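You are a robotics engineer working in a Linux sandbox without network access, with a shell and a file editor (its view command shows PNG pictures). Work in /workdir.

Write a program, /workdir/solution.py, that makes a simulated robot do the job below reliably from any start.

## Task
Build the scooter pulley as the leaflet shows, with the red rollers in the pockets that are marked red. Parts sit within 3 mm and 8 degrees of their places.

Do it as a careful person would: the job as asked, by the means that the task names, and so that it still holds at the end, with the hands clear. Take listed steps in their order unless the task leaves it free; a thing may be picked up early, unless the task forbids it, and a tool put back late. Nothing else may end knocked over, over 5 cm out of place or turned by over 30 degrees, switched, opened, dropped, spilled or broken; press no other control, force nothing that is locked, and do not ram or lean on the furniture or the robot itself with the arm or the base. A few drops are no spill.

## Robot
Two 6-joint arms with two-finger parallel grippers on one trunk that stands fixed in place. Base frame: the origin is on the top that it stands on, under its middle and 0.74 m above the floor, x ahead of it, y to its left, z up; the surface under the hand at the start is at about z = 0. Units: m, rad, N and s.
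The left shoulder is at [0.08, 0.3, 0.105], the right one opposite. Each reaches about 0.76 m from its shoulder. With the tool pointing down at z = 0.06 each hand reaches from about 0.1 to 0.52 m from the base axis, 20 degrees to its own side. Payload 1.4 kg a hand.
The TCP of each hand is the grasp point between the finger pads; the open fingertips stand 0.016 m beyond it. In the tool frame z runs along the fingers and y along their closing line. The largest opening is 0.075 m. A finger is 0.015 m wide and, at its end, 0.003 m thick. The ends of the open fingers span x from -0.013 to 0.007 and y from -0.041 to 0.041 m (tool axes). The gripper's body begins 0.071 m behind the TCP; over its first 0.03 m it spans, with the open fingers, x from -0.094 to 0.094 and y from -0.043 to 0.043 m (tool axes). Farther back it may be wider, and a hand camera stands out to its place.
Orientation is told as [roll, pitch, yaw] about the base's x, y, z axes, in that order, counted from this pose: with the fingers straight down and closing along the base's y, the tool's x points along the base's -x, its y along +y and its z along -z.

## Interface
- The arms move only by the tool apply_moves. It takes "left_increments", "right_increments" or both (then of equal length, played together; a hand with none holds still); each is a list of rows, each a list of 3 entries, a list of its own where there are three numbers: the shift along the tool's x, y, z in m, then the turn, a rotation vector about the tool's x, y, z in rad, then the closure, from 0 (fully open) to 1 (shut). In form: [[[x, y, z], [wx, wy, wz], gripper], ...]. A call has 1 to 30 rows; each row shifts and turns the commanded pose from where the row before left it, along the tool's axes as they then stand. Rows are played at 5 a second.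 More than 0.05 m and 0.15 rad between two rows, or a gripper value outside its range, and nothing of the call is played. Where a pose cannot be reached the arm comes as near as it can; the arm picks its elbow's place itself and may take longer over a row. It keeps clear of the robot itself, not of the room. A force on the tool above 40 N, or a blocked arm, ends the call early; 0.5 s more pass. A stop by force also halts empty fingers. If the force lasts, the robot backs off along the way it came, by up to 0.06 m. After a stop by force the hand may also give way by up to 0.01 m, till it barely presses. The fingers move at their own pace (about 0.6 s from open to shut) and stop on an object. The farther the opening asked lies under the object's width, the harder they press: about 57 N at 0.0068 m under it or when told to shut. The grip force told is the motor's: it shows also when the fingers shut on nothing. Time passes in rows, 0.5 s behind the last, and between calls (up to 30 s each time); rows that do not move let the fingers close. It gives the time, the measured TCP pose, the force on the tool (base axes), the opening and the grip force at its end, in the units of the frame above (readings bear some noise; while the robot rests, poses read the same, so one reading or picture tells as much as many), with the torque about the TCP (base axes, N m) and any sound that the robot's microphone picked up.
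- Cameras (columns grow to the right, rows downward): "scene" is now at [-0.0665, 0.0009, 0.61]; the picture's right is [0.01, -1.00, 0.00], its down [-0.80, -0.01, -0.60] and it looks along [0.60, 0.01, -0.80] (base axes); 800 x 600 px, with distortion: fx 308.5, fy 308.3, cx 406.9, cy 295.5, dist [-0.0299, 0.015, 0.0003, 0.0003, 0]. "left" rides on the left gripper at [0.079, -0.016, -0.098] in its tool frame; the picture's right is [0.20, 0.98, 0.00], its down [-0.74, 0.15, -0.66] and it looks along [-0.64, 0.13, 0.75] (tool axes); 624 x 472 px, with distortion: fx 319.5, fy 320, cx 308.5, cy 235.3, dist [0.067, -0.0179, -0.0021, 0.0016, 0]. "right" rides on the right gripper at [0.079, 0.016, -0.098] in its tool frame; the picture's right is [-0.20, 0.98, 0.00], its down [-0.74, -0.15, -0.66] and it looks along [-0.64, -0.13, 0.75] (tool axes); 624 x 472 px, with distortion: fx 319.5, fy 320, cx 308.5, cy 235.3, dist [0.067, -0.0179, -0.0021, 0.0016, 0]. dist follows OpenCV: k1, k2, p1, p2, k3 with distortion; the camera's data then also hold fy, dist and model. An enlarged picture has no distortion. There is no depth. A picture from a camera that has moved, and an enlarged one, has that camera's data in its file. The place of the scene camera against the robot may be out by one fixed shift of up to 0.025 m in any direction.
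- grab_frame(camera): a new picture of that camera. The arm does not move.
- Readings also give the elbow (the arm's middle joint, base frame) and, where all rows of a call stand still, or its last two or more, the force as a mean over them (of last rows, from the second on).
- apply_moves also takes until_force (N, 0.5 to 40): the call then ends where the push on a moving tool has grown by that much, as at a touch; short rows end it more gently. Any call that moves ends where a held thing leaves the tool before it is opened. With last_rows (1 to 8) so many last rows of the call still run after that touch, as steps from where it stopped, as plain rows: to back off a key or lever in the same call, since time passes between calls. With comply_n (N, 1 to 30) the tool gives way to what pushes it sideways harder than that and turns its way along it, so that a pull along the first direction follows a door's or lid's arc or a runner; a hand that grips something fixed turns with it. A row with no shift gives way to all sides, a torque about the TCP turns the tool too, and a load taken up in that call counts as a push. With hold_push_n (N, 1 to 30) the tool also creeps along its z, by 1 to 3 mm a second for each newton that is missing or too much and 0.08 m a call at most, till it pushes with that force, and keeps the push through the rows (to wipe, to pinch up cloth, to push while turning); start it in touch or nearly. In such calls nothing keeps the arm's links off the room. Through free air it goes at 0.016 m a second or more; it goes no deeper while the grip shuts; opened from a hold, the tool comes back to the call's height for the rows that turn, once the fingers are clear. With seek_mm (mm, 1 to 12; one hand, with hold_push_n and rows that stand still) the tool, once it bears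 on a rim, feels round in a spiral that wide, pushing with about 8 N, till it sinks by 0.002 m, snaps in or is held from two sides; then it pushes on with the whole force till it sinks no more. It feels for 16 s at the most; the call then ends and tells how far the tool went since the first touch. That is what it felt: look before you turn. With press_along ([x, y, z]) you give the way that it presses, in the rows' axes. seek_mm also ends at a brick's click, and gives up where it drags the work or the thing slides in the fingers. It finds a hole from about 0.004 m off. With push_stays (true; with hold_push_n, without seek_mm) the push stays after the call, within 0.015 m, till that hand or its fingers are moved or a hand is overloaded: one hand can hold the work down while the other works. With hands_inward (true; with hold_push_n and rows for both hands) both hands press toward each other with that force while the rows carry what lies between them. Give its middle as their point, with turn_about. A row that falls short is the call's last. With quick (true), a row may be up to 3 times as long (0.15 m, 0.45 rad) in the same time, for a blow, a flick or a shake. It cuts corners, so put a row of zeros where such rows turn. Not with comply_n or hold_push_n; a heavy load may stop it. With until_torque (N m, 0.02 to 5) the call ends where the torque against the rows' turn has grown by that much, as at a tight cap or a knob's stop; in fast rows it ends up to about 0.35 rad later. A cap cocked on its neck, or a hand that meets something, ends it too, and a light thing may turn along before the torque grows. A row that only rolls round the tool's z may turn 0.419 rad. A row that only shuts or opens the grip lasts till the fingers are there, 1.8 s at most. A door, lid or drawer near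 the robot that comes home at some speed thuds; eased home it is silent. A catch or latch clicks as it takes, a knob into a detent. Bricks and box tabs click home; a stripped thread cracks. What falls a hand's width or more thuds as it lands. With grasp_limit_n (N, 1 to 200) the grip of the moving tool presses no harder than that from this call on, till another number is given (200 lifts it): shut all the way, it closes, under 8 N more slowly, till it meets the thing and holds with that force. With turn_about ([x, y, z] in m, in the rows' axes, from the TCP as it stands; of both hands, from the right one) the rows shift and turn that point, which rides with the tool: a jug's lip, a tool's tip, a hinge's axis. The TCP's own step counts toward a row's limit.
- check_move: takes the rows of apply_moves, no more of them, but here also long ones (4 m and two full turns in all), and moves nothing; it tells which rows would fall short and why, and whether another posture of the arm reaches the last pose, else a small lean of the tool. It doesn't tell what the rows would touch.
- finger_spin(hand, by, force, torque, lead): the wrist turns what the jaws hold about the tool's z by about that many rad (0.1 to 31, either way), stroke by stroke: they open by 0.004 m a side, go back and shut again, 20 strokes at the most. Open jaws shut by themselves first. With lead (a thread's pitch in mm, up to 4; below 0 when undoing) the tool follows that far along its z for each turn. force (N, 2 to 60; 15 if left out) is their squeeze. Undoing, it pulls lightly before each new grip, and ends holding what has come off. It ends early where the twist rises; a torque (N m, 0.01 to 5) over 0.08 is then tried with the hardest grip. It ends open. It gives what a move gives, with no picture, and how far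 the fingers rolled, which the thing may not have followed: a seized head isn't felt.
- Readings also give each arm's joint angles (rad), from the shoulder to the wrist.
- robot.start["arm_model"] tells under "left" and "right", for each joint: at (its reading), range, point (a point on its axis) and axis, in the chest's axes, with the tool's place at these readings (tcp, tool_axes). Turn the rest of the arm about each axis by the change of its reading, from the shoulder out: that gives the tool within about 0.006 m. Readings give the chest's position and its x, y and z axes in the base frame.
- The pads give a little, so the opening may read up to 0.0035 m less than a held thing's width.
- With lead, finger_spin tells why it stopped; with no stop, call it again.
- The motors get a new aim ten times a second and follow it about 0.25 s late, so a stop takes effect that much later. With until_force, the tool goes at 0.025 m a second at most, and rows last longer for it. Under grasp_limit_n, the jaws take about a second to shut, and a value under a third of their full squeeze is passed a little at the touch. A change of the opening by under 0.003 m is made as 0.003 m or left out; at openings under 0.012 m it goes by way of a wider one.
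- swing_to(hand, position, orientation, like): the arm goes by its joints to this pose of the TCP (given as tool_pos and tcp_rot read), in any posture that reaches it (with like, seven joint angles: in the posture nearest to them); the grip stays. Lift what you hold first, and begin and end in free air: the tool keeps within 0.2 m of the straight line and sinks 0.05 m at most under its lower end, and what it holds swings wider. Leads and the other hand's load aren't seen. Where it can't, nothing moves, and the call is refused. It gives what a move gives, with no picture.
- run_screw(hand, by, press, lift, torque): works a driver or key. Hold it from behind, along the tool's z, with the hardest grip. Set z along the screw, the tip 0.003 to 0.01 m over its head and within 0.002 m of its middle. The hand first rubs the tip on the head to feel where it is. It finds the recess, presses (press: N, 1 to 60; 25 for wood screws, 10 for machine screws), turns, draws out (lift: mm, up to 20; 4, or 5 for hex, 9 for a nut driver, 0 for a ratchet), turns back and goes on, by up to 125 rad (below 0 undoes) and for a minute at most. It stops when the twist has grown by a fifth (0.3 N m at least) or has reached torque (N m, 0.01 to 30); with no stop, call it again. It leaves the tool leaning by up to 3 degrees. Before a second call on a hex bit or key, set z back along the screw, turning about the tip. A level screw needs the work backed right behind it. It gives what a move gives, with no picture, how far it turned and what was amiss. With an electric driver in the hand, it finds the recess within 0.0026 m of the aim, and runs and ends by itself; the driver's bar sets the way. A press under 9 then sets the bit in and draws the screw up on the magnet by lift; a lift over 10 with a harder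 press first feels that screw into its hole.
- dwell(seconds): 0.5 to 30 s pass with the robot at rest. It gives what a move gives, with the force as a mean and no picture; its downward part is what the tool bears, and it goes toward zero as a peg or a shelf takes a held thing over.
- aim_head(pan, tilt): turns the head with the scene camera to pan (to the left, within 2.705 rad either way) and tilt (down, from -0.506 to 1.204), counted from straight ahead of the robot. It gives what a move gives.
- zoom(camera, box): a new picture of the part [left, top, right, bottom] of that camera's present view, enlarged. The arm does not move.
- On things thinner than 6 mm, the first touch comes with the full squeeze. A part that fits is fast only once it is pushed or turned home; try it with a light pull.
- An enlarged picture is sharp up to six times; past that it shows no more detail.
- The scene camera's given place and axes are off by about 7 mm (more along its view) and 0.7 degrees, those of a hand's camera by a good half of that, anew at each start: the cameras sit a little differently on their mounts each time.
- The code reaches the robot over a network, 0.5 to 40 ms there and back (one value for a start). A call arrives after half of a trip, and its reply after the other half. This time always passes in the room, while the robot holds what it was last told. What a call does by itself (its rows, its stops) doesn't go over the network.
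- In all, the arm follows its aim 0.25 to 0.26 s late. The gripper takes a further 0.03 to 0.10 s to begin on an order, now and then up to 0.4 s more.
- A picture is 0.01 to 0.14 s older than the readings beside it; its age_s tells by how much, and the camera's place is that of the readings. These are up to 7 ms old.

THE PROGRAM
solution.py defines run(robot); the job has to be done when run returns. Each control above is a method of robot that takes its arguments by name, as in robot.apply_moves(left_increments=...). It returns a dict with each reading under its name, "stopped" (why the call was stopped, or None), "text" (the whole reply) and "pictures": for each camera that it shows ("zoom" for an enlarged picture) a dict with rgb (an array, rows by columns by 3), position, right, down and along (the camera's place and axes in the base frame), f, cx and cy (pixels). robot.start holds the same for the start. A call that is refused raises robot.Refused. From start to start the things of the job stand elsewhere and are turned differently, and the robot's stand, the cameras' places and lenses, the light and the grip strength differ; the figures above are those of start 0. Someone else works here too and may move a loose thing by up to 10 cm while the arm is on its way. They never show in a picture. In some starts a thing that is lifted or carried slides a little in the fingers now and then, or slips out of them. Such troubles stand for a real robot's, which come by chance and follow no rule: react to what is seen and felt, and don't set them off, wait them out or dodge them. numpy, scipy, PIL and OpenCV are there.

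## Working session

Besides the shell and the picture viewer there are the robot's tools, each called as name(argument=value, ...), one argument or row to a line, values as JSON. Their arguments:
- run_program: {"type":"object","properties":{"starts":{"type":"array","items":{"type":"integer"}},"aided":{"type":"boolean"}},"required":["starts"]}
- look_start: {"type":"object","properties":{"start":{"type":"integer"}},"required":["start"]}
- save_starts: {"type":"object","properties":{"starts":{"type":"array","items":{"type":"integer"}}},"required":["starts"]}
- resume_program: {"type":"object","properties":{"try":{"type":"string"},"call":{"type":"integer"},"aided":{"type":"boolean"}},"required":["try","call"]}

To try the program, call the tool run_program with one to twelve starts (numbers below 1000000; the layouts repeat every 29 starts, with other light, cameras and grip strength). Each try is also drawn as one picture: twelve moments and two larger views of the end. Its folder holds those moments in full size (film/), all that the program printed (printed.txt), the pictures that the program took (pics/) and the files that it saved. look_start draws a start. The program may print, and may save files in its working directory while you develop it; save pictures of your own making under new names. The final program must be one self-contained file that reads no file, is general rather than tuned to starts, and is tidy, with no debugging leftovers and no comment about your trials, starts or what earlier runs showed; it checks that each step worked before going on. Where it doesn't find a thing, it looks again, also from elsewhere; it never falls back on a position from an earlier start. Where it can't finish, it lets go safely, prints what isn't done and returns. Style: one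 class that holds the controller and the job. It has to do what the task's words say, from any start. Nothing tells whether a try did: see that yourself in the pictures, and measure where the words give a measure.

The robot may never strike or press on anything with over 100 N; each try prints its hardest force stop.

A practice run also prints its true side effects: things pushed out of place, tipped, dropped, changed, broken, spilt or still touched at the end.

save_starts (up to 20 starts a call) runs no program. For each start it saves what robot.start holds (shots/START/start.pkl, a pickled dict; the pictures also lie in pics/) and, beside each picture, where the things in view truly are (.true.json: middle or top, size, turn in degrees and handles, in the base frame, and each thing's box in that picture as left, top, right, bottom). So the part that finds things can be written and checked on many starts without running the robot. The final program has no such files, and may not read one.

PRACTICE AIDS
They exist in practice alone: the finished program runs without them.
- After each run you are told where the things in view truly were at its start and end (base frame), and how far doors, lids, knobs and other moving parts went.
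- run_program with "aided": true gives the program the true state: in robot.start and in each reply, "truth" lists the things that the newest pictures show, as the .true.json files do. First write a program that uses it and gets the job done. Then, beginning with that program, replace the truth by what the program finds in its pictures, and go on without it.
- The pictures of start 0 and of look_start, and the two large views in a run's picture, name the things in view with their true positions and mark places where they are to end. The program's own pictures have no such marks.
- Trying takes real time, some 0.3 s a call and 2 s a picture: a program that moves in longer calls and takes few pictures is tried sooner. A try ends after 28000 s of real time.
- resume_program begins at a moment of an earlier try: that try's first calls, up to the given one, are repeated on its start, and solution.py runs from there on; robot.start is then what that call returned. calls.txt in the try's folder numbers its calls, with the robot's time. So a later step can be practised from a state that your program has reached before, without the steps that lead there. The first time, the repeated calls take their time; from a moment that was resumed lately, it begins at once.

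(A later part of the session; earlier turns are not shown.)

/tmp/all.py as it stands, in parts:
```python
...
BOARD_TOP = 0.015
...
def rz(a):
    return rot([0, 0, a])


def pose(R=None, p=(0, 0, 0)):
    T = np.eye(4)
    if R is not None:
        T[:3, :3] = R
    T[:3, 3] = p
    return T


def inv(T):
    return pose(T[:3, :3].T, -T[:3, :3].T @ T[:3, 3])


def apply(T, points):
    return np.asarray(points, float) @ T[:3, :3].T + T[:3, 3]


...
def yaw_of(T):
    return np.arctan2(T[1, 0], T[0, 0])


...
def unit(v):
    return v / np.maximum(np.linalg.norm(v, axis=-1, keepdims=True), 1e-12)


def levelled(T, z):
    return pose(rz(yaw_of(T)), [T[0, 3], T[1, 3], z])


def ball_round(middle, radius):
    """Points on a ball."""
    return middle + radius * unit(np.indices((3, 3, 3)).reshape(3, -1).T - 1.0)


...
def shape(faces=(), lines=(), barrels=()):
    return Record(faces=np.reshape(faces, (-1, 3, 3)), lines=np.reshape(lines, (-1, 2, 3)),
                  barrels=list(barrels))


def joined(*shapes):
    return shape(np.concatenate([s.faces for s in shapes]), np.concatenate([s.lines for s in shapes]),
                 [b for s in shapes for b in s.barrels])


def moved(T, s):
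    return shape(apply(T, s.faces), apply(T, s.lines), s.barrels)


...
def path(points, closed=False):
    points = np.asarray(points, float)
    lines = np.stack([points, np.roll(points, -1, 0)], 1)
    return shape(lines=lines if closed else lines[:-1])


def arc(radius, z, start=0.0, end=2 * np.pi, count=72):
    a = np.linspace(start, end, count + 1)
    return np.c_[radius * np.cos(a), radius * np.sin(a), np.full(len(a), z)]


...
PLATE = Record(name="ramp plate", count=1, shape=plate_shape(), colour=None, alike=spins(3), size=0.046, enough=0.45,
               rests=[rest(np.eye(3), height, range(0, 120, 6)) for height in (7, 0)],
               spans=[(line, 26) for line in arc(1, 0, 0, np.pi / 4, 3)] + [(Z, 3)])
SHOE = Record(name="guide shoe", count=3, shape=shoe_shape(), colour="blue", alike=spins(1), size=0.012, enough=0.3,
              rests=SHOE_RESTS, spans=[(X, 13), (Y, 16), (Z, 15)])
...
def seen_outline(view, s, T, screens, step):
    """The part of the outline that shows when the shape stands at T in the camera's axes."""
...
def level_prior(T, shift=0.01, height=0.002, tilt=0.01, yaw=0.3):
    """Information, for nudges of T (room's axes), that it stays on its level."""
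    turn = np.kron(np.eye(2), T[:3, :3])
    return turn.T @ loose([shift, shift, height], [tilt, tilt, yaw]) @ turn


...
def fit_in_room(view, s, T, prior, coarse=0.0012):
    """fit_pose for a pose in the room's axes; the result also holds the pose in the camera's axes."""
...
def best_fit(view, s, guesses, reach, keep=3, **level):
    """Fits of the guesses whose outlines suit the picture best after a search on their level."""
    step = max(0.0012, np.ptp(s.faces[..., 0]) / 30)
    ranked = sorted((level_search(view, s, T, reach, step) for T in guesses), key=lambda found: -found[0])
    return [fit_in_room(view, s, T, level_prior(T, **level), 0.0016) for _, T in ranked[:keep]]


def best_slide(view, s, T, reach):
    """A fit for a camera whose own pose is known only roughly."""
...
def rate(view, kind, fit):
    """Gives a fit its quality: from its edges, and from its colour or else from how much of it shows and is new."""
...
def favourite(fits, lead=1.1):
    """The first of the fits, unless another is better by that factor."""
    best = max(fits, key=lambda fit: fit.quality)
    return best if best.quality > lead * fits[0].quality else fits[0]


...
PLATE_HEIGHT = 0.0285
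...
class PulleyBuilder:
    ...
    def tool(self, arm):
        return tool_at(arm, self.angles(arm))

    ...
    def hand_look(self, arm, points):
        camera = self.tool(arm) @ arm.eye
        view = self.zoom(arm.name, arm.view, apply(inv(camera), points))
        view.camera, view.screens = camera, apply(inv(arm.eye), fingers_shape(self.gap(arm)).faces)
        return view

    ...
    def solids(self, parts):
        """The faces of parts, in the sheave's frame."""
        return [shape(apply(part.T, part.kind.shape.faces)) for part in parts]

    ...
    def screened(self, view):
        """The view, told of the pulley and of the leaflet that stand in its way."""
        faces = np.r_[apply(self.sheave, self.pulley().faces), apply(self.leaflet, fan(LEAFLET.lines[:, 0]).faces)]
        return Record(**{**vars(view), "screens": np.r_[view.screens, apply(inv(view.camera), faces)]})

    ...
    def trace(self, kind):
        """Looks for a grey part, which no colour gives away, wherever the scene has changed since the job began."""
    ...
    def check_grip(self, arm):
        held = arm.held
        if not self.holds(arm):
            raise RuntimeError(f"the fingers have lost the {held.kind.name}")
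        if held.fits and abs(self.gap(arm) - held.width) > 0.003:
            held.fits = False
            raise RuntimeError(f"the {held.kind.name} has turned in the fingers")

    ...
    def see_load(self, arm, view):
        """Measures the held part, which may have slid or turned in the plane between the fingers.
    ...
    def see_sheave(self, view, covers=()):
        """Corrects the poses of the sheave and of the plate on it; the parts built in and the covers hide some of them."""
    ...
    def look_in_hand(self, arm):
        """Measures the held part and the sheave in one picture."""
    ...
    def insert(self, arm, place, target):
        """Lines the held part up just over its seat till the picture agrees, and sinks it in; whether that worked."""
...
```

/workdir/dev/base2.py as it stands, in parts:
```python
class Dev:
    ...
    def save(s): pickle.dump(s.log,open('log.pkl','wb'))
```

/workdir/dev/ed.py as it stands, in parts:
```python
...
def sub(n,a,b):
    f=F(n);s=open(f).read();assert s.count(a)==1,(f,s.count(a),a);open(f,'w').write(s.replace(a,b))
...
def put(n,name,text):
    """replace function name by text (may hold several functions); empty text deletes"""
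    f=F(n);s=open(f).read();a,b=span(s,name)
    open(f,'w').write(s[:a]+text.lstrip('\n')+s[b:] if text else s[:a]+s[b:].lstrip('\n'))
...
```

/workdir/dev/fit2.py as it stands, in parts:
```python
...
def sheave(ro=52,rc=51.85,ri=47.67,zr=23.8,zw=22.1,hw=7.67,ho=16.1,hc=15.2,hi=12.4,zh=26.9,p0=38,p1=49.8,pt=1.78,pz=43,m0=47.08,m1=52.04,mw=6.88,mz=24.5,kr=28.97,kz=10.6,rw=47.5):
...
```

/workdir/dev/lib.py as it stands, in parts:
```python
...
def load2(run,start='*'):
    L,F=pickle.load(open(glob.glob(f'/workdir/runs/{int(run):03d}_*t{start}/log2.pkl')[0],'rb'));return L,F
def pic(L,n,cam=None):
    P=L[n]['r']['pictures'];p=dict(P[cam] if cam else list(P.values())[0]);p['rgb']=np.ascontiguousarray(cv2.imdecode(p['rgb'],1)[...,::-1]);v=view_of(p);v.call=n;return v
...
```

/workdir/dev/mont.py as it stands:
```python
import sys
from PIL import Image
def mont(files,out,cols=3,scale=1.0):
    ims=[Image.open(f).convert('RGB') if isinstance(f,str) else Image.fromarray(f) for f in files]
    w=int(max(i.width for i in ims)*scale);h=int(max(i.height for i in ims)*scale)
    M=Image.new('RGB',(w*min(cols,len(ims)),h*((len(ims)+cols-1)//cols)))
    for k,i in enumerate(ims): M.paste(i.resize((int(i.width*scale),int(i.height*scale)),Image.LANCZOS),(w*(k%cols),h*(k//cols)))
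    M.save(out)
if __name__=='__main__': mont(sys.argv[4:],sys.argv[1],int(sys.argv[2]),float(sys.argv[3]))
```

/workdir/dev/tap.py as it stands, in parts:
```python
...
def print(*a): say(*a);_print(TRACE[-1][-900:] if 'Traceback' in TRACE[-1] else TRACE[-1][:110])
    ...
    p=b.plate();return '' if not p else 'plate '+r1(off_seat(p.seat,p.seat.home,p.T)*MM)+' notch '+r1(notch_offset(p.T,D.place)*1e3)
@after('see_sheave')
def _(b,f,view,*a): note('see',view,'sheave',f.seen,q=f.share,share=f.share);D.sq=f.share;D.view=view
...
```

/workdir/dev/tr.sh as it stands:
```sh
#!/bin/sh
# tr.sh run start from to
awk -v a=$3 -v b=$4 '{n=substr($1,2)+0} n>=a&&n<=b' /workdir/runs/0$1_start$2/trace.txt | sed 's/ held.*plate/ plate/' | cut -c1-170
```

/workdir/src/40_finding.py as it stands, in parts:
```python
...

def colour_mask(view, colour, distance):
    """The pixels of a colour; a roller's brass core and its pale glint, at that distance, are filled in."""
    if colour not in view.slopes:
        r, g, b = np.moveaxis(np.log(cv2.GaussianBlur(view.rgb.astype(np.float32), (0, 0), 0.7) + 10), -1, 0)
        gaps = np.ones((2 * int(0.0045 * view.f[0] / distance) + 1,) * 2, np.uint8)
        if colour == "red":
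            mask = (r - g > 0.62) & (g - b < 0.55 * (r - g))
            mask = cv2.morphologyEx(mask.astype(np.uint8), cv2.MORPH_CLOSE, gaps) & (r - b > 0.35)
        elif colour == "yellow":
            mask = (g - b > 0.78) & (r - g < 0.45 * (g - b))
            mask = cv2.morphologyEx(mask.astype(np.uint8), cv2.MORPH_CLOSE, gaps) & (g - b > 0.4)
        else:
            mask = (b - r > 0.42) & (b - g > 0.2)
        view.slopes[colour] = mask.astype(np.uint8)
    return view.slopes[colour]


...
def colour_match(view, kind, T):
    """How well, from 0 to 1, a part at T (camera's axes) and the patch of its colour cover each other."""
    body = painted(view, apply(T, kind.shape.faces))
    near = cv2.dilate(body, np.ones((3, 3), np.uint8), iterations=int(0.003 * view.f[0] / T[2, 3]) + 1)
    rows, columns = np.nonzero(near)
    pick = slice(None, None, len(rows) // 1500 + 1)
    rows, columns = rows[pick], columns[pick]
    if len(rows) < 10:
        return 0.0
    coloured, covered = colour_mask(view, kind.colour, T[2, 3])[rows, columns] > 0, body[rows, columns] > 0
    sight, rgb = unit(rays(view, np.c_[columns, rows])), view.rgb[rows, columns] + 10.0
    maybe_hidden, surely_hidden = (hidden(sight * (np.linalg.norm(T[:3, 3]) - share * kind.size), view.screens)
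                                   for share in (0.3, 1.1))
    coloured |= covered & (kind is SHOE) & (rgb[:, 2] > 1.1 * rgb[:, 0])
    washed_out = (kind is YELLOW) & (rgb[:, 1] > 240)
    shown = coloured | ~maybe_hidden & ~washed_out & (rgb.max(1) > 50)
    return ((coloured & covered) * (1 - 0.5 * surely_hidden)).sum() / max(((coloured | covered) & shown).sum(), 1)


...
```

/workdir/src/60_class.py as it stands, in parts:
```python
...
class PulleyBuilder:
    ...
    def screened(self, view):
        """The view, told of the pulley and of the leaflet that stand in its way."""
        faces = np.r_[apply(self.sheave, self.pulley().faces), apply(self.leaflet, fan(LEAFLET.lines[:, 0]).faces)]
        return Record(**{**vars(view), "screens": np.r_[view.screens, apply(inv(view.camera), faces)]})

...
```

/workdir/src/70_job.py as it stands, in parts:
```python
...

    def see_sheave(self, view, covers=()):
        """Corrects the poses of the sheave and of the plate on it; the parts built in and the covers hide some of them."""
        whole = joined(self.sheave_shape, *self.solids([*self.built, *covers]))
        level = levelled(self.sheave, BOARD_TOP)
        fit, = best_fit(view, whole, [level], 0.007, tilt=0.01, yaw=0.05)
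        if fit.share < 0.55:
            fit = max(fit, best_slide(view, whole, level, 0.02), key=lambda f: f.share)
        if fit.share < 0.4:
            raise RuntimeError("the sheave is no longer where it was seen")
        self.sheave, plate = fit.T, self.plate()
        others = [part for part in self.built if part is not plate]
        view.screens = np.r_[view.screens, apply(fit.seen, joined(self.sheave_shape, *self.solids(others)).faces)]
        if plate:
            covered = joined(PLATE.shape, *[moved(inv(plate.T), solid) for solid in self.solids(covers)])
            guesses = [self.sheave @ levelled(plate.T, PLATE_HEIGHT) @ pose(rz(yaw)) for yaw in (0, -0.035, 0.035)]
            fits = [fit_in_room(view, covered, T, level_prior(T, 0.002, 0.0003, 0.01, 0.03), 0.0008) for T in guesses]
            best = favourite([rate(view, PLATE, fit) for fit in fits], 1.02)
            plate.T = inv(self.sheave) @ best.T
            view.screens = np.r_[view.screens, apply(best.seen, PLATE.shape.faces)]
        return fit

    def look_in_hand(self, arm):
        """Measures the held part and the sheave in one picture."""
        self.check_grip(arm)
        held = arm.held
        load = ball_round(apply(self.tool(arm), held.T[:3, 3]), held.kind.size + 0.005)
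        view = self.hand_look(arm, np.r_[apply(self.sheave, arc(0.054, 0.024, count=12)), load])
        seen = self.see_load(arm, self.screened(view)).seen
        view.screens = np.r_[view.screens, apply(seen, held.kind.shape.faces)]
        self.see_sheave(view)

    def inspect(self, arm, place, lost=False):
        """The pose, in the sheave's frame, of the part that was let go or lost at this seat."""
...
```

View /tmp/m.png

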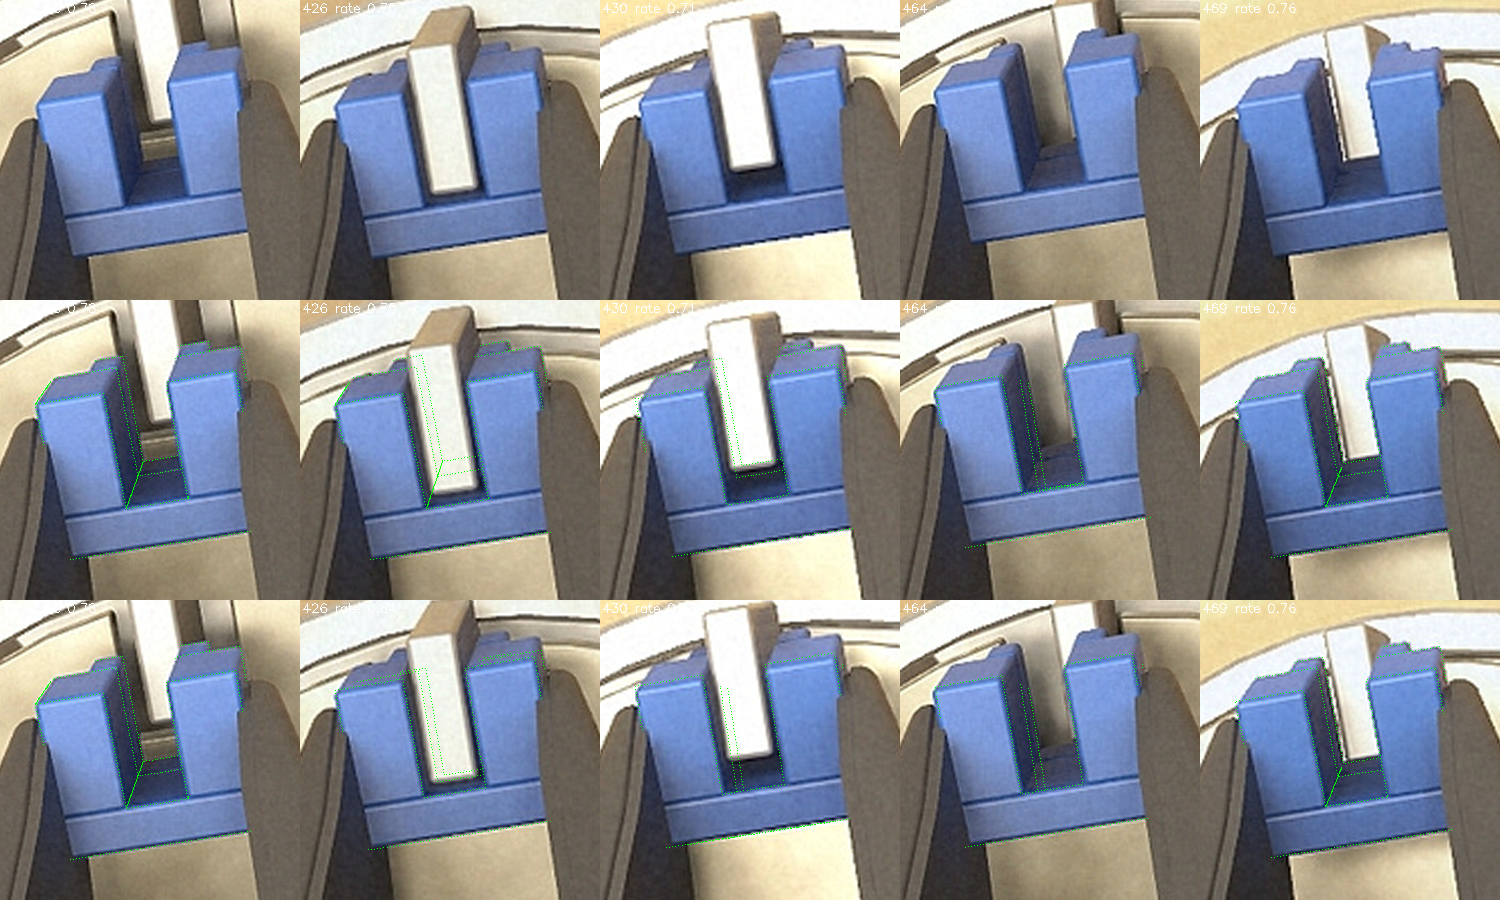

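```bash
cd /workdir && mkdir -p bak/src_028 && cp src/*.py bak/src_028/
cat > /tmp/h.py <<'E'
import re,glob,collections
H=collections.defaultdict(list)
for d in sorted(glob.glob('runs/0*/trace.txt')):
    if int(d[5:8])<19: continue
    kind=None
    for l in open(d):
        if '== picked' in l: kind=l.split('picked ')[1].split()[1]
        m=re.match(r'\[(\d+)\]   miss (\[.*?\])',l)
        if m and kind=='roller':
            z=eval(m[2])[2];H[int(z*2)/2].append(d[6:8]+':'+d[14:-10])
for z in sorted(H):
    if z<33: print(z,len(H[z]),dict(collections.Counter(H[z])) if 27.5<=z<=30.5 else '')
E
python /tmp/h.py; sh dev/tr.sh 28 27 0 400 | tail -60 | cut -c1-140
```

```text
23.5 1 
24.0 9 
24.5 13 
25.0 21 
25.5 28 
26.0 20 
26.5 23 
27.0 17 
27.5 12 {'21:0': 1, '21:7': 1, '22:13': 1, '23:3': 1, '24:23': 1, '24:24': 1, '28:1': 1, '28:25': 1, '28:30': 2, '28:56': 2}
28.0 13 {'21:0': 1, '22:2': 2, '24:21': 1, '24:24': 1, '24:25': 4, '28:1': 2, '28:30': 2}
28.5 18 {'21:7': 1, '24:20': 1, '24:22': 1, '24:23': 1, '24:25': 11, '24:28': 1, '28:27': 1, '28:54': 1}
29.0 16 {'23:13': 1, '24:23': 2, '24:26': 1, '28:1': 1, '28:25': 1, '28:27': 9, '28:56': 1}
29.5 31 {'19:12': 1, '24:25': 1, '28:1': 3, '28:27': 19, '28:30': 4, '28:54': 3}
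30.0 17 {'19:17': 1, '24:25': 1, '24:26': 1, '24:27': 1, '28:1': 7, '28:25': 2, '28:27': 2, '28:30': 1, '28:56': 1}
30.5 7 {'24:27': 1, '28:1': 5, '28:56': 1}
31.0 19 
31.5 32 
32.0 53 
32.5 75 
[253] sight red0.94[-42.5,119.0,8.4]/90
[256] == picked red roller left  cost 0.1 gap 13.2 at [-2.5,-0.0,13.9] t 437.9
[256]   noskim
[256]   noskim
[260]   miss [5.0,-2.0,50.0,0.2,-0.1,-0.3] q 0.65 0.65 held [-2.1,0.4,-0.5,-0.0,-0.0,0.1]  
[262]   miss [-6.7,6.9,34.7,0.3,-0.0,0.9] q 0.63 0.68 held [-1.8,0.3,-0.8,-0.0,-0.0,0.0]  
[267]   miss [-0.1,-1.6,32.0,-0.1,0.4,-0.1] q 0.62 0.63 held [-1.3,0.2,-1.4,-0.0,0.0,0.0]  
[272]   miss [0.5,0.9,35.8,0.2,-0.1,-0.1] q 0.63 0.89 held [-2.2,0.4,-0.7,-0.0,0.0,0.1]  
[275]   miss [-0.7,0.6,34.5,-0.3,0.1,0.0] q 0.62 0.75 held [-2.1,0.4,-0.8,0.1,-0.0,0.1]  
[277]   miss [-0.9,0.9,29.8,0.1,-0.7,0.1] q 0.62 0.66 held [-1.3,0.1,-1.6,0.0,-0.0,0.0]  
[279]   miss [-0.3,0.8,29.8,0.3,-0.7,0.1] q 0.62 0.69 held [-1.3,0.1,-1.7,0.0,0.0,0.0]  
[281]   miss [3.6,1.0,29.9,0.4,-1.7,-0.3] q 0.63 0.65 held [-1.3,0.1,-1.7,0.1,0.0,0.0]  
[281]   lower False [3.6,1.0,29.9,0.4,-1.7,-0.3] [-3.1, 1.9, 1.0]
[283]   miss [3.5,-1.2,32.5,0.0,-0.2,-0.4] q 0.63 0.73 held [-1.9,0.3,-1.0,0.1,-0.0,0.0]  
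[288]   miss [-4.0,1.0,31.9,0.1,0.2,0.2] q 0.62 0.67 held [-1.2,0.1,-1.7,0.1,-0.0,0.0]  
[293]   miss [-0.5,0.6,32.1,0.1,0.1,0.1] q 0.64 0.57 held [-1.3,0.2,-1.8,0.0,0.0,0.0]  
[295]   miss [0.8,0.9,29.8,0.4,-0.5,0.1] q 0.62 0.76 held [-1.3,0.2,-1.7,0.0,0.0,0.1]  
[297]   miss [2.0,1.0,29.9,0.5,-1.0,0.0] q 0.63 0.66 held [-1.3,0.2,-1.7,0.0,0.0,0.1]  
[299]   miss [4.3,1.0,29.9,0.4,-1.7,-0.1] q 0.63 0.71 held [-1.3,0.2,-1.7,0.0,-0.0,0.0]  
[299]   lower False [4.3,1.0,29.9,0.4,-1.7,-0.1] [-3.5, 2.7, 0.0]
[304]   miss [1.6,0.5,34.6,0.2,-0.0,0.1] q 0.62 0.81 held [-2.2,0.4,-0.7,0.0,-0.0,0.1]  
[306]   miss [-0.9,-0.2,29.8,0.2,-0.1,0.1] q 0.63 0.67 held [-1.3,0.1,-1.8,0.0,-0.0,0.0]  
[308]   miss [0.4,0.3,29.8,0.3,-0.5,0.1] q 0.64 0.61 held [-1.3,0.2,-1.7,0.1,-0.0,0.0]  
[310]   miss [1.6,0.7,30.1,0.3,-0.7,0.0] q 0.63 0.74 held [-1.3,0.2,-1.7,0.0,-0.0,0.1]  
[310]   lower False [1.6,0.7,30.1,0.3,-0.7,0.0] [-0.8, 0.0, 0.7]
[313]   miss [1.6,1.1,31.9,-0.3,0.2,-0.1] q 0.61 0.69 held [-2.0,0.3,-0.9,0.0,-0.0,0.1]  
[315]   miss [-1.4,-0.3,29.9,0.2,-0.4,-0.0] q 0.62 0.73 held [-1.0,0.2,-2.0,0.1,0.0,0.0]  
[317]   miss [0.1,-0.3,29.7,0.4,-0.5,0.1] q 0.63 0.53 held [-1.7,-0.1,-1.2,-0.1,0.0,0.1]  
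[319]   miss [0.9,0.1,29.9,0.2,-1.0,-0.2] q 0.63 0.67 held [-1.2,0.1,-1.8,0.1,-0.0,0.0]  
[319]   lower False [0.9,0.1,29.9,0.2,-1.0,-0.2] [0.4, 0.2, 0.9]
[324]   miss [2.2,-0.7,33.0,0.2,-0.1,-0.0] q 0.62 0.74 held [-2.2,0.4,-0.7,0.0,-0.0,0.1]  
[326]   miss [1.6,-0.1,29.8,0.4,-0.5,0.1] q 0.63 0.71 held [-1.4,0.1,-1.6,-0.0,0.0,0.1]  
[328]   miss [0.3,0.5,30.0,0.0,-0.7,-0.0] q 0.62 0.74 held [-1.2,0.1,-1.8,0.0,-0.0,0.0]  
[330]   miss [3.2,1.0,29.8,0.3,-1.4,-0.2] q 0.62 0.68 held [-1.4,0.1,-1.6,0.0,-0.0,0.0]  
[330]   lower False [3.2,1.0,29.8,0.3,-1.4,-0.2] [-1.4, 1.3, 0.9]
[330] Setback: the red roller does not go into its seat
[330]   noskim
[330]   noskim
[342] sight red0.92[-20.7,79.2,6.9]/90
[344] == picked red roller left  cost 0.04 gap 13.0 at [-3.6,-0.0,15.0] t 574.3
[344]   noskim
[347]   miss [-0.5,-1.1,44.1,0.1,0.6,-0.3] q 0.62 0.79 held [-0.7,0.3,0.0,-0.0,0.0,0.0]  
[352]   miss [-2.3,2.7,33.7,0.0,-0.1,0.1] q 0.61 0.56 held [0.1,0.2,-0.9,0.1,-0.0,0.0]  
[355]   miss [-0.2,-0.5,32.0,-0.0,0.1,-0.1] q 0.61 0.64 held [0.0,0.3,-0.8,0.0,-0.0,0.1]  
[357]   miss [1.0,0.1,31.3,0.2,-0.2,-0.1] q 0.62 0.68 held [0.0,0.2,-0.7,0.0,-0.0,0.0]  
[359]   miss [2.4,0.2,28.6,0.2,-0.6,-0.1] q 0.63 0.54 held [-0.2,0.1,-0.4,0.0,-0.0,-0.0]  
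[359]   lower True [2.4,0.2,28.6,0.2,-0.6,-0.1] [0.4, 0.9, 0.3]
[364]   seat False [-3.3,-0.6,22.4,0.0,-0.0,4.5] 0.61 [0.32 0.31 0.32 0.45] 
[368] sight red0.47[-13.9,-24.4,17.1]/90
[368] Setback: the red roller is out of reach
[374] survey red0.47 ram0.76 yel0.87 yel0.87 yel0.86 gui0.73 gui0.59 gui0.58
[378] sight red0.58[-8.1,-25.9,18.5]/90
[386] sight red0.67[-13.1,-32.6,28.3]/90
[390] sight red0.47[-4.6,-39.1,15.9]/55
[390] Setback: the red roller is out of reach
[395] survey red0.47 ram0.76 yel0.87 yel0.86 yel0.84 gui0.73 gui0.60 gui0.58
[399] sight red0.82[-12.1,-24.7,17.2]/90
[399] Setback: the red roller is out of reach
[399] Stopped: the red roller is out of reach
[399] Not done: yellow roller, yellow roller, yellow roller, ramp plate, guide shoe, guide shoe, guide shoe, red roller
```

```bash
cd /workdir && grep -n "picked ramp" runs/028_start25/trace.txt; awk '/picked ramp/{f=1} f' runs/028_start25/trace.txt | head -50 | cut -c1-140; for s in 1 30 54; do echo $s; awk '/picked ramp/{f=1} /picked guide/{f=0} f' runs/028_start$s/trace.txt | cut -c1-120|grep -v noskim; done
```

```text
68:[284] == picked ramp plate right RELAY cost 3.26 gap 2.7 at [-6.8,-0.0,47.0] t 483.4
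71:[305] == picked ramp plate right  cost 0.49 gap 25.3 at [-6.4,0.0,22.9] t 528.7
85:[366] == picked ramp plate right  cost 0.47 gap 25.3 at [-6.9,0.0,22.6] t 668.0
[284] == picked ramp plate right RELAY cost 3.26 gap 2.7 at [-6.8,-0.0,47.0] t 483.4
[298] sight ram0.67[-130.9,142.6,-0.8]/0
[302] sight ram0.69[-131.3,142.0,-0.8]/1
[305] == picked ramp plate right  cost 0.49 gap 25.3 at [-6.4,0.0,22.9] t 528.7
[309]   miss [1.6,3.9,45.8,-0.4,0.3,-1.0] q 0.62 0.61 held [0.3,0.1,4.0,-0.2,1.9,1.0]  
[318]   miss [0.5,-0.2,32.6,8.6,-5.1,1.8] q 0.7 0.65 held [-1.4,0.2,2.7,1.2,-8.8,-4.4]  
[321]   miss [1.6,-0.1,28.7,0.5,-0.7,-4.8] q 0.67 0.6 held [-1.4,0.2,2.5,-0.0,-9.3,-0.2]  
[326]   miss [-0.2,0.5,28.9,0.4,-0.3,-1.9] q 0.65 0.66 held [-1.4,0.2,2.4,0.7,-9.3,-3.0]  
[331]   miss [0.7,-0.0,28.7,0.3,-0.5,-3.4] q 0.64 0.59 held [-1.6,0.2,2.4,0.2,-9.9,-1.0]  
[334]   miss [0.4,0.4,28.8,0.2,-0.1,-2.2] q 0.67 0.62 held [-1.6,0.2,2.5,0.3,-10.0,-0.7]  
[334] Setback: the ramp plate can't be brought to its seat as it is held
[335]   miss [0.4,0.4,29.0,0.0,0.3,-119.7] q 0.69 0.62 held [-1.5,0.2,2.4,1.0,-9.9,-3.2]  
[341] Setback: the sheave is no longer where it was seen
[344]   miss [-5.7,-7.1,47.6,-7.5,5.3,-3.1] q 0.46 0.56 held [-5.4,0.0,-1.3,1.7,-23.3,-2.1] SLID 
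[353]   miss [-2.4,-2.3,39.2,0.5,-1.4,-10.5] q 0.46 0.57 held [-5.7,0.1,-1.4,1.1,-25.1,-2.3] SLID 
[353] Setback: the ramp plate can't be brought to its seat as it is held
[364] sight ram0.74[-85.5,123.2,-10.3]/0
[366] == picked ramp plate right  cost 0.47 gap 25.3 at [-6.9,0.0,22.6] t 668.0
[369]   miss [4.9,-8.1,49.6,10.5,6.9,-1.4] q 0.44 0.71 held [-0.8,0.1,0.4,-0.3,0.1,-0.0]  
[378]   miss [-4.9,11.1,43.6,-9.5,-7.1,0.2] q 0.49 0.78 held [-3.0,0.0,-1.2,-0.4,-14.0,2.3]  
[383]   miss [4.1,-4.0,39.7,5.0,8.9,2.6] q 0.41 0.77 held [-2.8,0.0,-1.1,-1.0,-11.9,2.1]  
[388]   miss [-7.0,4.8,40.6,-12.8,-9.0,6.2] q 0.47 0.78 held [-2.6,0.2,-1.3,-1.5,-11.5,1.8]  
[388] Setback: the ramp plate can't be brought to its seat as it is held
[396] Stopped: a part does not stay in its seat
[396] Not done: ramp plate, guide shoe, guide shoe, guide shoe
1
[335] == picked ramp plate right RELAY cost 3.88 gap 2.8 at [-7.9,-0.0,47.9] t 535.8
[349] sight ram0.79[-94.2,116.0,-0.2]/0
[353] sight ram0.78[-94.6,115.1,-0.4]/0
[355] == picked ramp plate right  cost 0.5 gap 25.2 at [-6.6,0.0,22.5] t 577.5
[358]   miss [-1.5,-6.0,48.7,0.6,1.6,0.5] q 0.7 0.78 held [-0.7,0.1,-0.3,-0.2,-0.3,-0.4]  
[367]   miss [0.6,-1.2,29.0,-0.2,0.0,0.6] q 0.73 0.79 held [-0.5,0.1,-0.6,-0.4,0.2,-0.4]  
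[371]   miss [0.2,0.1,29.5,0.2,-0.4,-0.0] q 0.73 0.79 held [-0.5,0.1,-0.5,-0.3,0.4,-0.3]  
[376]   seat True [-0.2,1.2,28.1,0.1,-0.1,-0.3] 0.7 [0.78 0.78 0.79] 
[380] sight ram0.76[-1.5,-0.2,28.1]/0
[382] == picked ramp plate right  cost 0.6 gap 25.2 at [-5.8,0.0,21.9] t 619.1
[383]   miss [-0.2,1.1,28.4,0.4,-0.1,-0.1] q 0.73 0.8 held [0.4,0.1,-0.6,-0.1,-0.2,-0.6]  
[388]   miss [-0.9,0.5,28.3,0.1,-0.3,0.3] q 0.72 0.8 held [0.5,0.1,-0.6,-0.2,0.1,-0.6]  
[393]   miss [-1.2,-0.4,28.2,-0.1,0.2,-0.0] q 0.72 0.78 held [0.5,0.1,-0.6,-0.2,0.2,-0.8]  
[397]   miss [-0.3,0.5,28.4,0.3,-0.0,-0.3] q 0.73 0.79 held [0.5,0.1,-0.6,-0.1,0.2,-0.7]  
[399]   miss [0.2,0.2,28.5,-0.1,0.2,0.2] q 0.74 0.79 held [0.5,0.0,-0.7,-0.2,0.2,-0.6]  
[404]   seat True [0.7,-0.1,28.3,0.2,-0.2,0.0] 0.7 [0.78 0.78 0.79] 
[409] survey gui0.69 gui0.52 gui0.42
[409] search gui0.69[-187.3,242.1,7.6]/5 gui0.52[-6.1,-143.1,6.9]/0 gui0.42[-186.6,30.2,9.5]/14
[413] sight gui0.80[-190.3,31.1,8.3]/0
30
[302] == picked ramp plate right RELAY cost 3.41 gap 2.9 at [-7.6,-0.0,51.1] t 497.1
[315] sight ram0.74[-125.1,155.4,0.2]/1
[319] sight ram0.76[-125.7,154.7,-0.3]/1
[321] == picked ramp plate right  cost 0.49 gap 25.2 at [-5.8,0.0,20.6] t 535.4
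[324]   miss [-2.4,-3.3,48.4,0.7,2.0,1.6] q 0.74 0.75 held [-0.1,0.0,0.2,0.1,-0.5,-0.2]  
[333]   miss [0.5,-1.9,28.8,0.0,-0.0,-0.0] q 0.77 0.75 held [0.2,0.0,-0.0,0.0,-0.0,-0.3]  
[337]   miss [0.3,-0.4,28.8,0.1,-0.1,0.0] q 0.78 0.75 held [0.1,0.1,0.1,0.1,0.1,-0.2]  
[342]   seat True [0.3,-0.4,28.2,-0.3,0.0,0.0] 0.74 [0.75 0.75 0.7 ] 
[347] survey gui0.74 gui0.59 gui0.48
[347] search gui0.74[-189.5,26.4,7.5]/0 gui0.59[-193.5,238.8,5.5]/0 gui0.48[-10.9,-140.0,9.3]/101
[351] sight gui0.72[-194.7,26.5,8.6]/0
54
[317] == picked ramp plate right RELAY cost 3.09 gap 2.9 at [-6.8,-0.0,47.6] t 520.5
[331] sight ram0.75[-119.5,161.9,-0.3]/0
[335] sight ram0.78[-119.5,160.7,0.1]/0
[337] == picked ramp plate right  cost 0.51 gap 25.2 at [-5.6,0.0,21.4] t 563.2
[341]   miss [2.0,5.7,48.6,2.6,-0.9,0.7] q 0.71 0.77 held [-0.2,0.1,0.2,-0.4,-1.0,-0.4]  
[350]   miss [0.2,-0.5,30.0,0.3,0.5,-0.8] q 0.75 0.8 held [-0.1,0.1,0.1,-0.5,-0.7,-0.4]  
[355]   miss [0.5,0.2,29.3,0.8,-0.5,0.2] q 0.74 0.78 held [-0.2,0.1,0.1,-0.4,-1.4,-0.4]  
[360]   miss [-1.6,0.8,28.8,0.5,0.2,0.0] q 0.72 0.8 held [-0.2,0.2,-0.1,-0.5,-1.6,-0.5]  
[363]   miss [0.8,-0.3,28.4,-0.1,-0.4,0.1] q 0.73 0.78 held [-0.2,0.1,0.1,-0.3,-1.4,-0.3]  
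[366]   miss [-0.2,0.9,30.0,0.3,0.3,0.2] q 0.74 0.79 held [-0.2,0.2,-0.1,-0.5,-1.6,-0.5]  
[368]   miss [0.5,-0.4,28.5,-0.3,-0.4,-0.2] q 0.73 0.8 held [-0.2,0.1,0.1,-0.3,-1.5,-0.3]  
[373]   seat True [0.1,-0.0,28.1,0.4,-0.6,0.0] 0.74 [0.77 0.77 0.77] 
[379] sight gui0.86[-140.9,237.3,7.6]/0
```

```bash
cd /workdir && cat > /tmp/g.py <<'E'
import sys;sys.path.insert(0,'dev')
from lib import *
L,F=load2(28,56)
for x in L[0]['r']['truth']:
    c=np.array(x['centre']);print(x['name'],x['centre'],x['yaw'],x['size'],[round(float(np.hypot(c[0]-.06,c[1]-y)),3) for y in (.3,-.3)])
Image.fromarray(pic(L,0,'scene').rgb).save('/tmp/m.png')
E
python /tmp/g.py; grep -n "drew" runs/028_start56/trace.txt; cat dev/e_far.py; cat dev/sim.py
```

```text
red roller [0.409, 0.02, 0.024] -90.0 [0.018, 0.018, 0.014] [0.447, 0.473]
yellow roller [0.659, 0.019, 0.024] -90.0 [0.018, 0.018, 0.014] [0.662, 0.679]
red roller [0.354, 0.02, 0.024] -90.0 [0.018, 0.018, 0.014] [0.406, 0.435]
yellow roller [0.714, 0.018, 0.024] -90.0 [0.018, 0.018, 0.014] [0.712, 0.727]
red roller [0.299, 0.02, 0.024] -90.0 [0.018, 0.018, 0.014] [0.368, 0.399]
yellow roller [0.769, 0.018, 0.024] -90.0 [0.018, 0.018, 0.014] [0.763, 0.777]
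pulley boss [0.348, -0.186, 0.029] 110.0 [0.024, 0.024, 0.028] [0.565, 0.31]
ramp plate [0.768, -0.102, 0.03] 180.0 [0.092, 0.092, 0.015] [0.814, 0.735]
guide shoe [0.385, -0.104, 0.023] -39.0 [0.013, 0.016, 0.015] [0.518, 0.38]
guide shoe [0.602, -0.196, 0.023] 142.0 [0.013, 0.016, 0.015] [0.735, 0.552]
guide shoe [0.22, -0.061, 0.023] 56.0 [0.013, 0.016, 0.015] [0.395, 0.288]
leaflet [0.536, -0.323, 0.133] 180.0 [0.42, 0.193, 0.265] [0.784, 0.477]
pulley board [0.534, -0.066, 0.015] 180.0 [0.72, 0.28, 0.029] [0.599, 0.529]
pulley sheave [0.534, -0.046, 0.037] 180.0 [0.104, 0.104, 0.043] [0.587, 0.538]
66:[297] drew board [-40.0,0.3,0.0] now [510.1,-67.5] 179.53
# experiment: only the far relays, with extra pictures
def snap(b,arm,tag):
    b.hand_look(arm,ball_round(apply(b.tool(arm),FINGERTIP),0.03 if D.plan.manner is not SCOOP else 0.06));n=len(LOG)-1
    b.scene_look(ball_round(apply(b.tool(arm),FINGERTIP),0.1))
    tr=[(t['name'][:3],t['centre'],t.get('yaw'),t.get('tilt')) for t in LOG[-1]['r'].get('truth',[]) if t['name']==D.plan.part.kind.name]
    say('  snap',n,tag,'gap',b.gap(arm)*1e3,'tip',r1(apply(b.tool(arm),FINGERTIP)*1e3),b.state[arm.name+'_contact_force'],tr)
_grip=PulleyBuilder.grip
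def grip(b,arm,gap):
    snap(b,arm,'before');_grip(b,arm,gap);snap(b,arm,'after')
PulleyBuilder.grip=grip
@after('plan')
def _(b,p,arms,parts):
    D.plan=p;T=p.part.T@p.grasp;a,room=angles_for(p.arm,T)
    say('plan',['fit','relay','free','stretch','scoop'][[FIT,RELAY,FREE,STRETCH,SCOOP].index(p.manner)],p.arm.name,p.cost,'part',r1(p.part.T[:3,3]*1e3),'tip',r1(apply(T,FINGERTIP)*1e3),'slope',np.degrees(np.arcsin(T[2,1])),'ang',r1(np.degrees(a)),'room',room)
@after('carry')
def _(b,r,arm,goal): snap(b,arm,'carried')
@after('let_go')
def _(b,r,arm): snap(b,arm,'left')
def job(robot):
    b=PulleyBuilder(robot);b.find_work();b.survey();b.outset=b.overview()
    for arm in b.arms: b.engage(arm)
    for kind in (YELLOW,YELLOW,YELLOW,YELLOW,YELLOW,PLATE,PLATE):
        try:
            parts=[p for p in b.lying if p.kind is kind and p.T[0,3]>.6]
            if not parts: continue
            arm=b.plan(b.arms,parts).arm;b.engage(arm);b.pick(b.plan([arm],parts));b.set_down(arm)
        except b.setbacks as e:
            print('Setback',e);b.recover()
    b.withdraw();b.survey()
def run(robot): tapped(robot,job)
# kinematic stand-in: tests planning only.  sim.py <mode> <repeats> [starts]
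exec(open('/workdir/dev/lib.py').read())
import time
class Fake:
    class Refused(Exception): pass
    def __init__(s,st): s.start=st;s.s=dict(st);s.C={h:told_pose(st,h) for h in SIDE};s.s['text']='';s.s['stopped']=None;s.b=None;s.worst=1
    def put(s,h,T):
        q,room=inverse(h,T)
        if room<-.02 or (q<LOWEST).any() or (q>HIGHEST).any(): s.s['text']='out of reach';s.C[h]=forward(h,told_angles(s.s,h));return False
        s.C[h]=T;s.s[h+'_joint angles']=as_told(q,h);return True
    def apply_moves(s,**kw):
        (k,rows),=kw.items();h=k.split('_')[0];s.s=dict(s.s,text='');arm=s.b.arms[h=='right'];Q=[]
        for a,w,c in rows:
            assert np.linalg.norm(a)<.05 and np.linalg.norm(w)<.15,(a,w)
            if not s.put(h,nudge(s.C[h],np.r_[a,w])): break
            Q.append(told_angles(s.s,h))
        s.s[h+'_finger_gap']=s.b.w-.001 if c==1 else .075*(1-c)
        if Q:
            c=s.b.clearance(arm,np.array(Q),s.s[h+'_finger_gap'],s.b.part);s.worst=min(s.worst,c.min())
            if c.min()<-.003: import traceback;s.b.log.append(f"HIT{c.min()*1e3:.0f}@{c.argmin()}/{len(c)}{h[0]}:"+'>'.join(f.name for f in traceback.extract_stack()[-6:-2]))
        return s.s
    def swing_to(s,hand,position,orientation,like): s.put(hand,pose(Rotation.from_euler('xyz',orientation).as_matrix()@TOOL[:3,:3],position));return s.s
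class Sim(PulleyBuilder):
    part=None;w=0
    def setup(b,things,rng,mode):
        g=lambda n:[pose(rz(np.radians(t['yaw'])),t['centre']) for t in things if n in t['name']]
        b.board=levelled(g('board')[0],BOARD_TOP)@pose(rz(0));b.sheave=b.board@pose(None,[0,-.02,0]);b.leaflet=levelled((g('leaflet')+[b.board@pose(None,[0,.255,0])])[0],0)
        b.sheave=b.sheave@pose(rz(np.radians(SY)))
        b.open_seats=seats_of((0,2,4));B=b.board
        b.lying=[Record(kind=k,T=B@pose(ry(np.pi/2),[s*x,-.085,.009])) for k,s in((RED,1),(YELLOW,-1)) for x in(.125,.18,.235)]
        b.lying+=[Record(kind=PLATE,T=B@pose(rz(np.radians(SY+30)),[-.235,.035,.007]))]+[Record(kind=BOSS,T=levelled(T,.029)) for T in g('boss')]+[Record(kind=SHOE,T=levelled(T,.0225)) for T in g('shoe')]
        for k in KINDS:
            while b.missing(k)>0: b.lying.append(Record(kind=k,T=B@pose(None,[rng.uniform(0,.3),.08,k.rests[0].height])))
        for p in b.lying:
            if mode and (p.kind is not PLATE or mode==1):
                for _ in range(100):
                    way=p.kind.rests[0] if mode==1 else rng.choice(p.kind.rests);a=rng.uniform(0,7)
                    T=pose(rz(rng.uniform(0,7))@way.R,np.r_[p.T[:2,3]+rng.uniform(.03,.1)*np.array([np.cos(a),np.sin(a)]),BOARD_TOP+way.height*(p.kind is not PLATE)]);P=b.pillars(p)
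                    if on_board(B,T[:3,3],-p.kind.size) and (np.linalg.norm(P[:,:2]-T[:2,3],axis=1)-P[:,3]).min()>p.kind.size+.01: p.T=T;break
        for a in b.arms: a.lag=np.full(6,1e-4)
        b.log=[]
    def find_sheave(b): return True
    def survey(b): b.park_both()
    def sight(b,*a): pass
    def look_in_hand(b,*a): pass
    def see_load(b,*a): pass
    def hand_look(b,*a): pass
    def review(b,*a): pass
    def overview(b): pass
    def inspect(b,arm,place,lost=False): return place.home
    def calibrate(b,arm):
        b.set_gap(arm,.075);n=0
        for q in b.stations(arm,apply(b.sheave,.02*UP),0)[:1]: b.travel(arm,q);n+=1
        arm.calibrated=True;b.log.append(f'cal{n}')
    def let_go(b,arm):
        b.part=b.lying[-1] if b.lying else None;super().let_go(arm)
    def release_pose(b,arm):
        T=super().release_pose(arm);b.log.append('NOSPOT' if T is arm.held.source else f'({T[0,3]:.2f},{T[1,3]:.2f})');return T
    def draw_board(b): b.w=.017;b.part=None;super().draw_board()
    def follow_board(b,pull):
        b.log.append(f'DRAW{b.working.name[0]}{(pull*1e3).round()}');b.board=shifted(b.board,.85*pull);b.sheave=shifted(b.sheave,.85*pull)
        for p in b.lying: p.T=shifted(p.T,.85*pull)
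        b.park_both()
    def skim(b,arm,*a):
        w=super().skim(arm,*a)
        b.log+=['X']*(w is None and b.log[-1]!='X');return w
    def pick(b,plan):
        b.part=plan.part;b.w=plan.width;b.log.append(f"{plan.part.kind.name[:2]}{'R' if plan.arm.name=='right' else ''}{ ['','*','#','>','_'][[FIT,RELAY,FREE,STRETCH,SCOOP].index(plan.manner)]}{plan.cost:.1f}"+f"s{np.degrees(np.arcsin(abs((plan.part.T@plan.grasp)[2,1]))):.0f}"*(plan.manner is STRETCH));super().pick(plan)
SY=float(os.environ.get('SY',0))
if __name__=='__main__':
  mode=int(sys.argv[1]);_p=print
  for s in map(int,sys.argv[3:] or range(20)):
    for rep in range(int(sys.argv[2])):
        st,things=shot(s);r=Fake(st);b=Sim(r);r.b=b;b.setup(things,np.random.default_rng(rep+100*s),mode);t=time.time()
        def print(*a):
            m=' '.join(map(str,a))[:60]
            if m not in b.log and 'built' not in m and 'Not done' not in m: b.log.append(m)
        b.build();_p(s,f'{time.time()-t:.0f}s clr{r.worst*1e3:.0f}',*b.log,flush=True)
```

View /tmp/m.png

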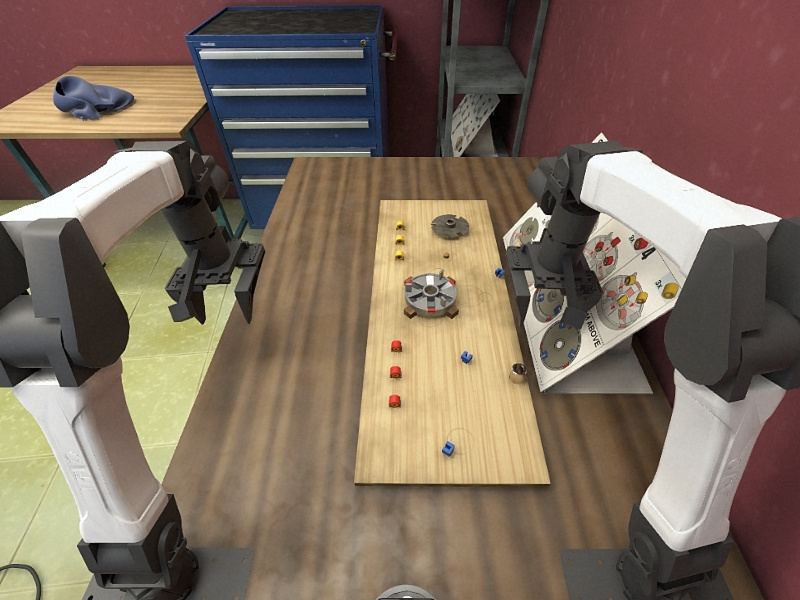

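```bash
cd /workdir && cat dev/ed.py && cat > /tmp/e.py <<'E'
from ed import *
# ---- nearness / hidden
put('30','hidden','''def nearness(points, faces):
    """How many times farther each point is than the first face on its line of sight; all in the camera's axes."""
    a, b, c = faces[(faces[:, :, 2] > 0.005).any(1)].transpose(1, 0, 2)
    sides = np.stack([np.cross(b, c), np.cross(c, a), np.cross(a, b)])
    volume = np.einsum("ij,ij->i", a, sides[0])
    keep = np.abs(volume) > 1e-13
    w = (sides[:, keep] / volume[keep, None]).astype(np.float32) @ points.astype(np.float32).T
    return ((w.min(0) > 0) * w.sum(0)).max(0, initial=0)


def hidden(points, faces, slack=0.0006):
    """Which points lie behind a face."""
    return nearness(points - slack * unit(points), faces) > 1
''')
sub('40','''    coloured |= covered & (kind is SHOE) & (rgb[:, 2] > 1.1 * rgb[:, 0])
''','''    if kind is SHOE:  # its faces may look pale, and a post may stand in its slot
        coloured |= covered & (rgb[:, 2] > 1.1 * rgb[:, 0])
        maybe_hidden |= nearness(sight, view.screens) > nearness(sight, apply(T, kind.shape.faces))
''')
put('70','see_sheave','''    def see_sheave(self, view, covers=()):
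        """Corrects the poses of the sheave and of the plate on it; the parts built in and the covers hide some of them."""
        whole = joined(self.sheave_shape, *self.solids([*self.built, *covers]))
        level = levelled(self.sheave, BOARD_TOP)
        fit, = best_fit(view, whole, [level], 0.007, tilt=0.01, yaw=0.05)
        for yaw in (0, 0.2, -0.2, 0.4, -0.4):
            if fit.share < 0.55:
                other = best_slide(view, whole, level @ pose(rz(yaw)), 0.02)
                fit = other if other.share > fit.share + 0.07 * (yaw != 0) else fit
        if fit.share < 0.4:
            raise RuntimeError("the sheave is no longer where it was seen")
        self.sheave = fit.T
        others = [part for part in self.built if part.kind is not PLATE]
        view.screens = np.r_[view.screens, apply(fit.seen, joined(self.sheave_shape, *self.solids(others)).faces)]
        if self.plate():
            self.see_plate(view, covers, yaw_of(inv(level) @ fit.T))
        return fit

    def see_plate(self, view, covers, turned):
        """Corrects the plate's pose on the sheave. If no notch shows, the sheave is taken to have turned under it."""
        plate = self.plate()
        covered = joined(PLATE.shape, *[moved(inv(plate.T), solid) for solid in self.solids(covers)])
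        level = self.sheave @ levelled(plate.T, PLATE_HEIGHT)
        points, along = seen_outline(view, covered, inv(view.camera) @ level, view.screens, 0.001)
        notch_shows = (np.abs((unit(points) * along).sum(1)) > 0.8).sum() >= 8
        yaws, spread = ((0, -0.035, 0.035, -0.07, 0.07), 0.03) if notch_shows else ([-turned], 0.0003)
        guesses = [level @ pose(rz(yaw)) for yaw in yaws]
        fits = [fit_in_room(view, covered, T, level_prior(T, 0.002, 0.0003, 0.01, spread), 0.0008) for T in guesses]
        best = favourite([rate(view, PLATE, fit) for fit in fits], 1.02)
        plate.T = inv(self.sheave) @ best.T
        view.screens = np.r_[view.screens, apply(best.seen, PLATE.shape.faces)]
''')
put('70','look_in_hand','''    def look_in_hand(self, arm):
        """Measures the sheave and the held part in one picture."""
        self.check_grip(arm)
        held = arm.held
        load = ball_round(apply(self.tool(arm), held.T[:3, 3]), held.kind.size + 0.005)
        view = self.hand_look(arm, np.r_[apply(self.sheave, arc(0.054, 0.024, count=12)), load])
        self.see_sheave(behind(view, apply(inv(arm.eye) @ held.T, held.kind.shape.faces)))
        self.see_load(arm, self.screened(view))
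''')
sub('60','''        return Record(**{**vars(view), "screens": np.r_[view.screens, apply(inv(view.camera), faces)]})''','''        return behind(view, apply(inv(view.camera), faces))''')
sub('40','''def colour_mask(''','''def behind(view, faces):
    """The view with more faces (camera's axes) in its way."""
    return Record(**{**vars(view), "screens": np.r_[view.screens, faces]})


def colour_mask(''')
E
PYTHONPATH=dev python /tmp/e.py
```

```text
import glob
def F(n): return glob.glob(f'/workdir/src/{n}_*.py')[0] if isinstance(n,int) else n
def sub(n,a,b):
    f=F(n);s=open(f).read();assert s.count(a)==1,(f,s.count(a),a);open(f,'w').write(s.replace(a,b))
def span(s,name):
    import re
    m=re.search(r'^( *)def '+name+r'\(',s,re.M);ind=len(m.group(1));a=m.start()
    e=re.search(r'\n\n+(?= {0,%d}\S)'%ind,s[a:]);return a,(a+e.start()+1 if e else len(s))
def put(n,name,text):
    """replace function name by text (may hold several functions); empty text deletes"""
    f=F(n);s=open(f).read();a,b=span(s,name)
    open(f,'w').write(s[:a]+text.lstrip('\n')+s[b:] if text else s[:a]+s[b:].lstrip('\n'))
def show(*names):
    s=''.join(open(f).read() for f in sorted(glob.glob('/workdir/src/*.py')))
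    for name in names: a,b=span(s,name);print(s[a:b])
if __name__=='__main__':
    import sys;show(*sys.argv[1:])Traceback (most recent call last):
  File "/tmp/e.py", line 3, in <module>
    put('30','hidden','''def nearness(points, faces):
    ~~~^^^^^^^^^^^^^^^^^^^^^^^^^^^^^^^^^^^^^^^^^^^^^^
        """How many times farther each point is than the first face on its line of sight; all in the camera's axes."""
        ^^^^^^^^^^^^^^^^^^^^^^^^^^^^^^^^^^^^^^^^^^^^^^^^^^^^^^^^^^^^^^^^^^^^^^^^^^^^^^^^^^^^^^^^^^^^^^^^^^^^^^^^^^^^^^
    ...<10 lines>...
        return nearness(points - slack * unit(points), faces) > 1
        ^^^^^^^^^^^^^^^^^^^^^^^^^^^^^^^^^^^^^^^^^^^^^^^^^^^^^^^^^
    ''')
    ^^^^
  File "/workdir/dev/ed.py", line 11, in put
    f=F(n);s=open(f).read();a,b=span(s,name)
             ~~~~^^^
FileNotFoundError: [Errno 2] No such file or directory: '30'
```

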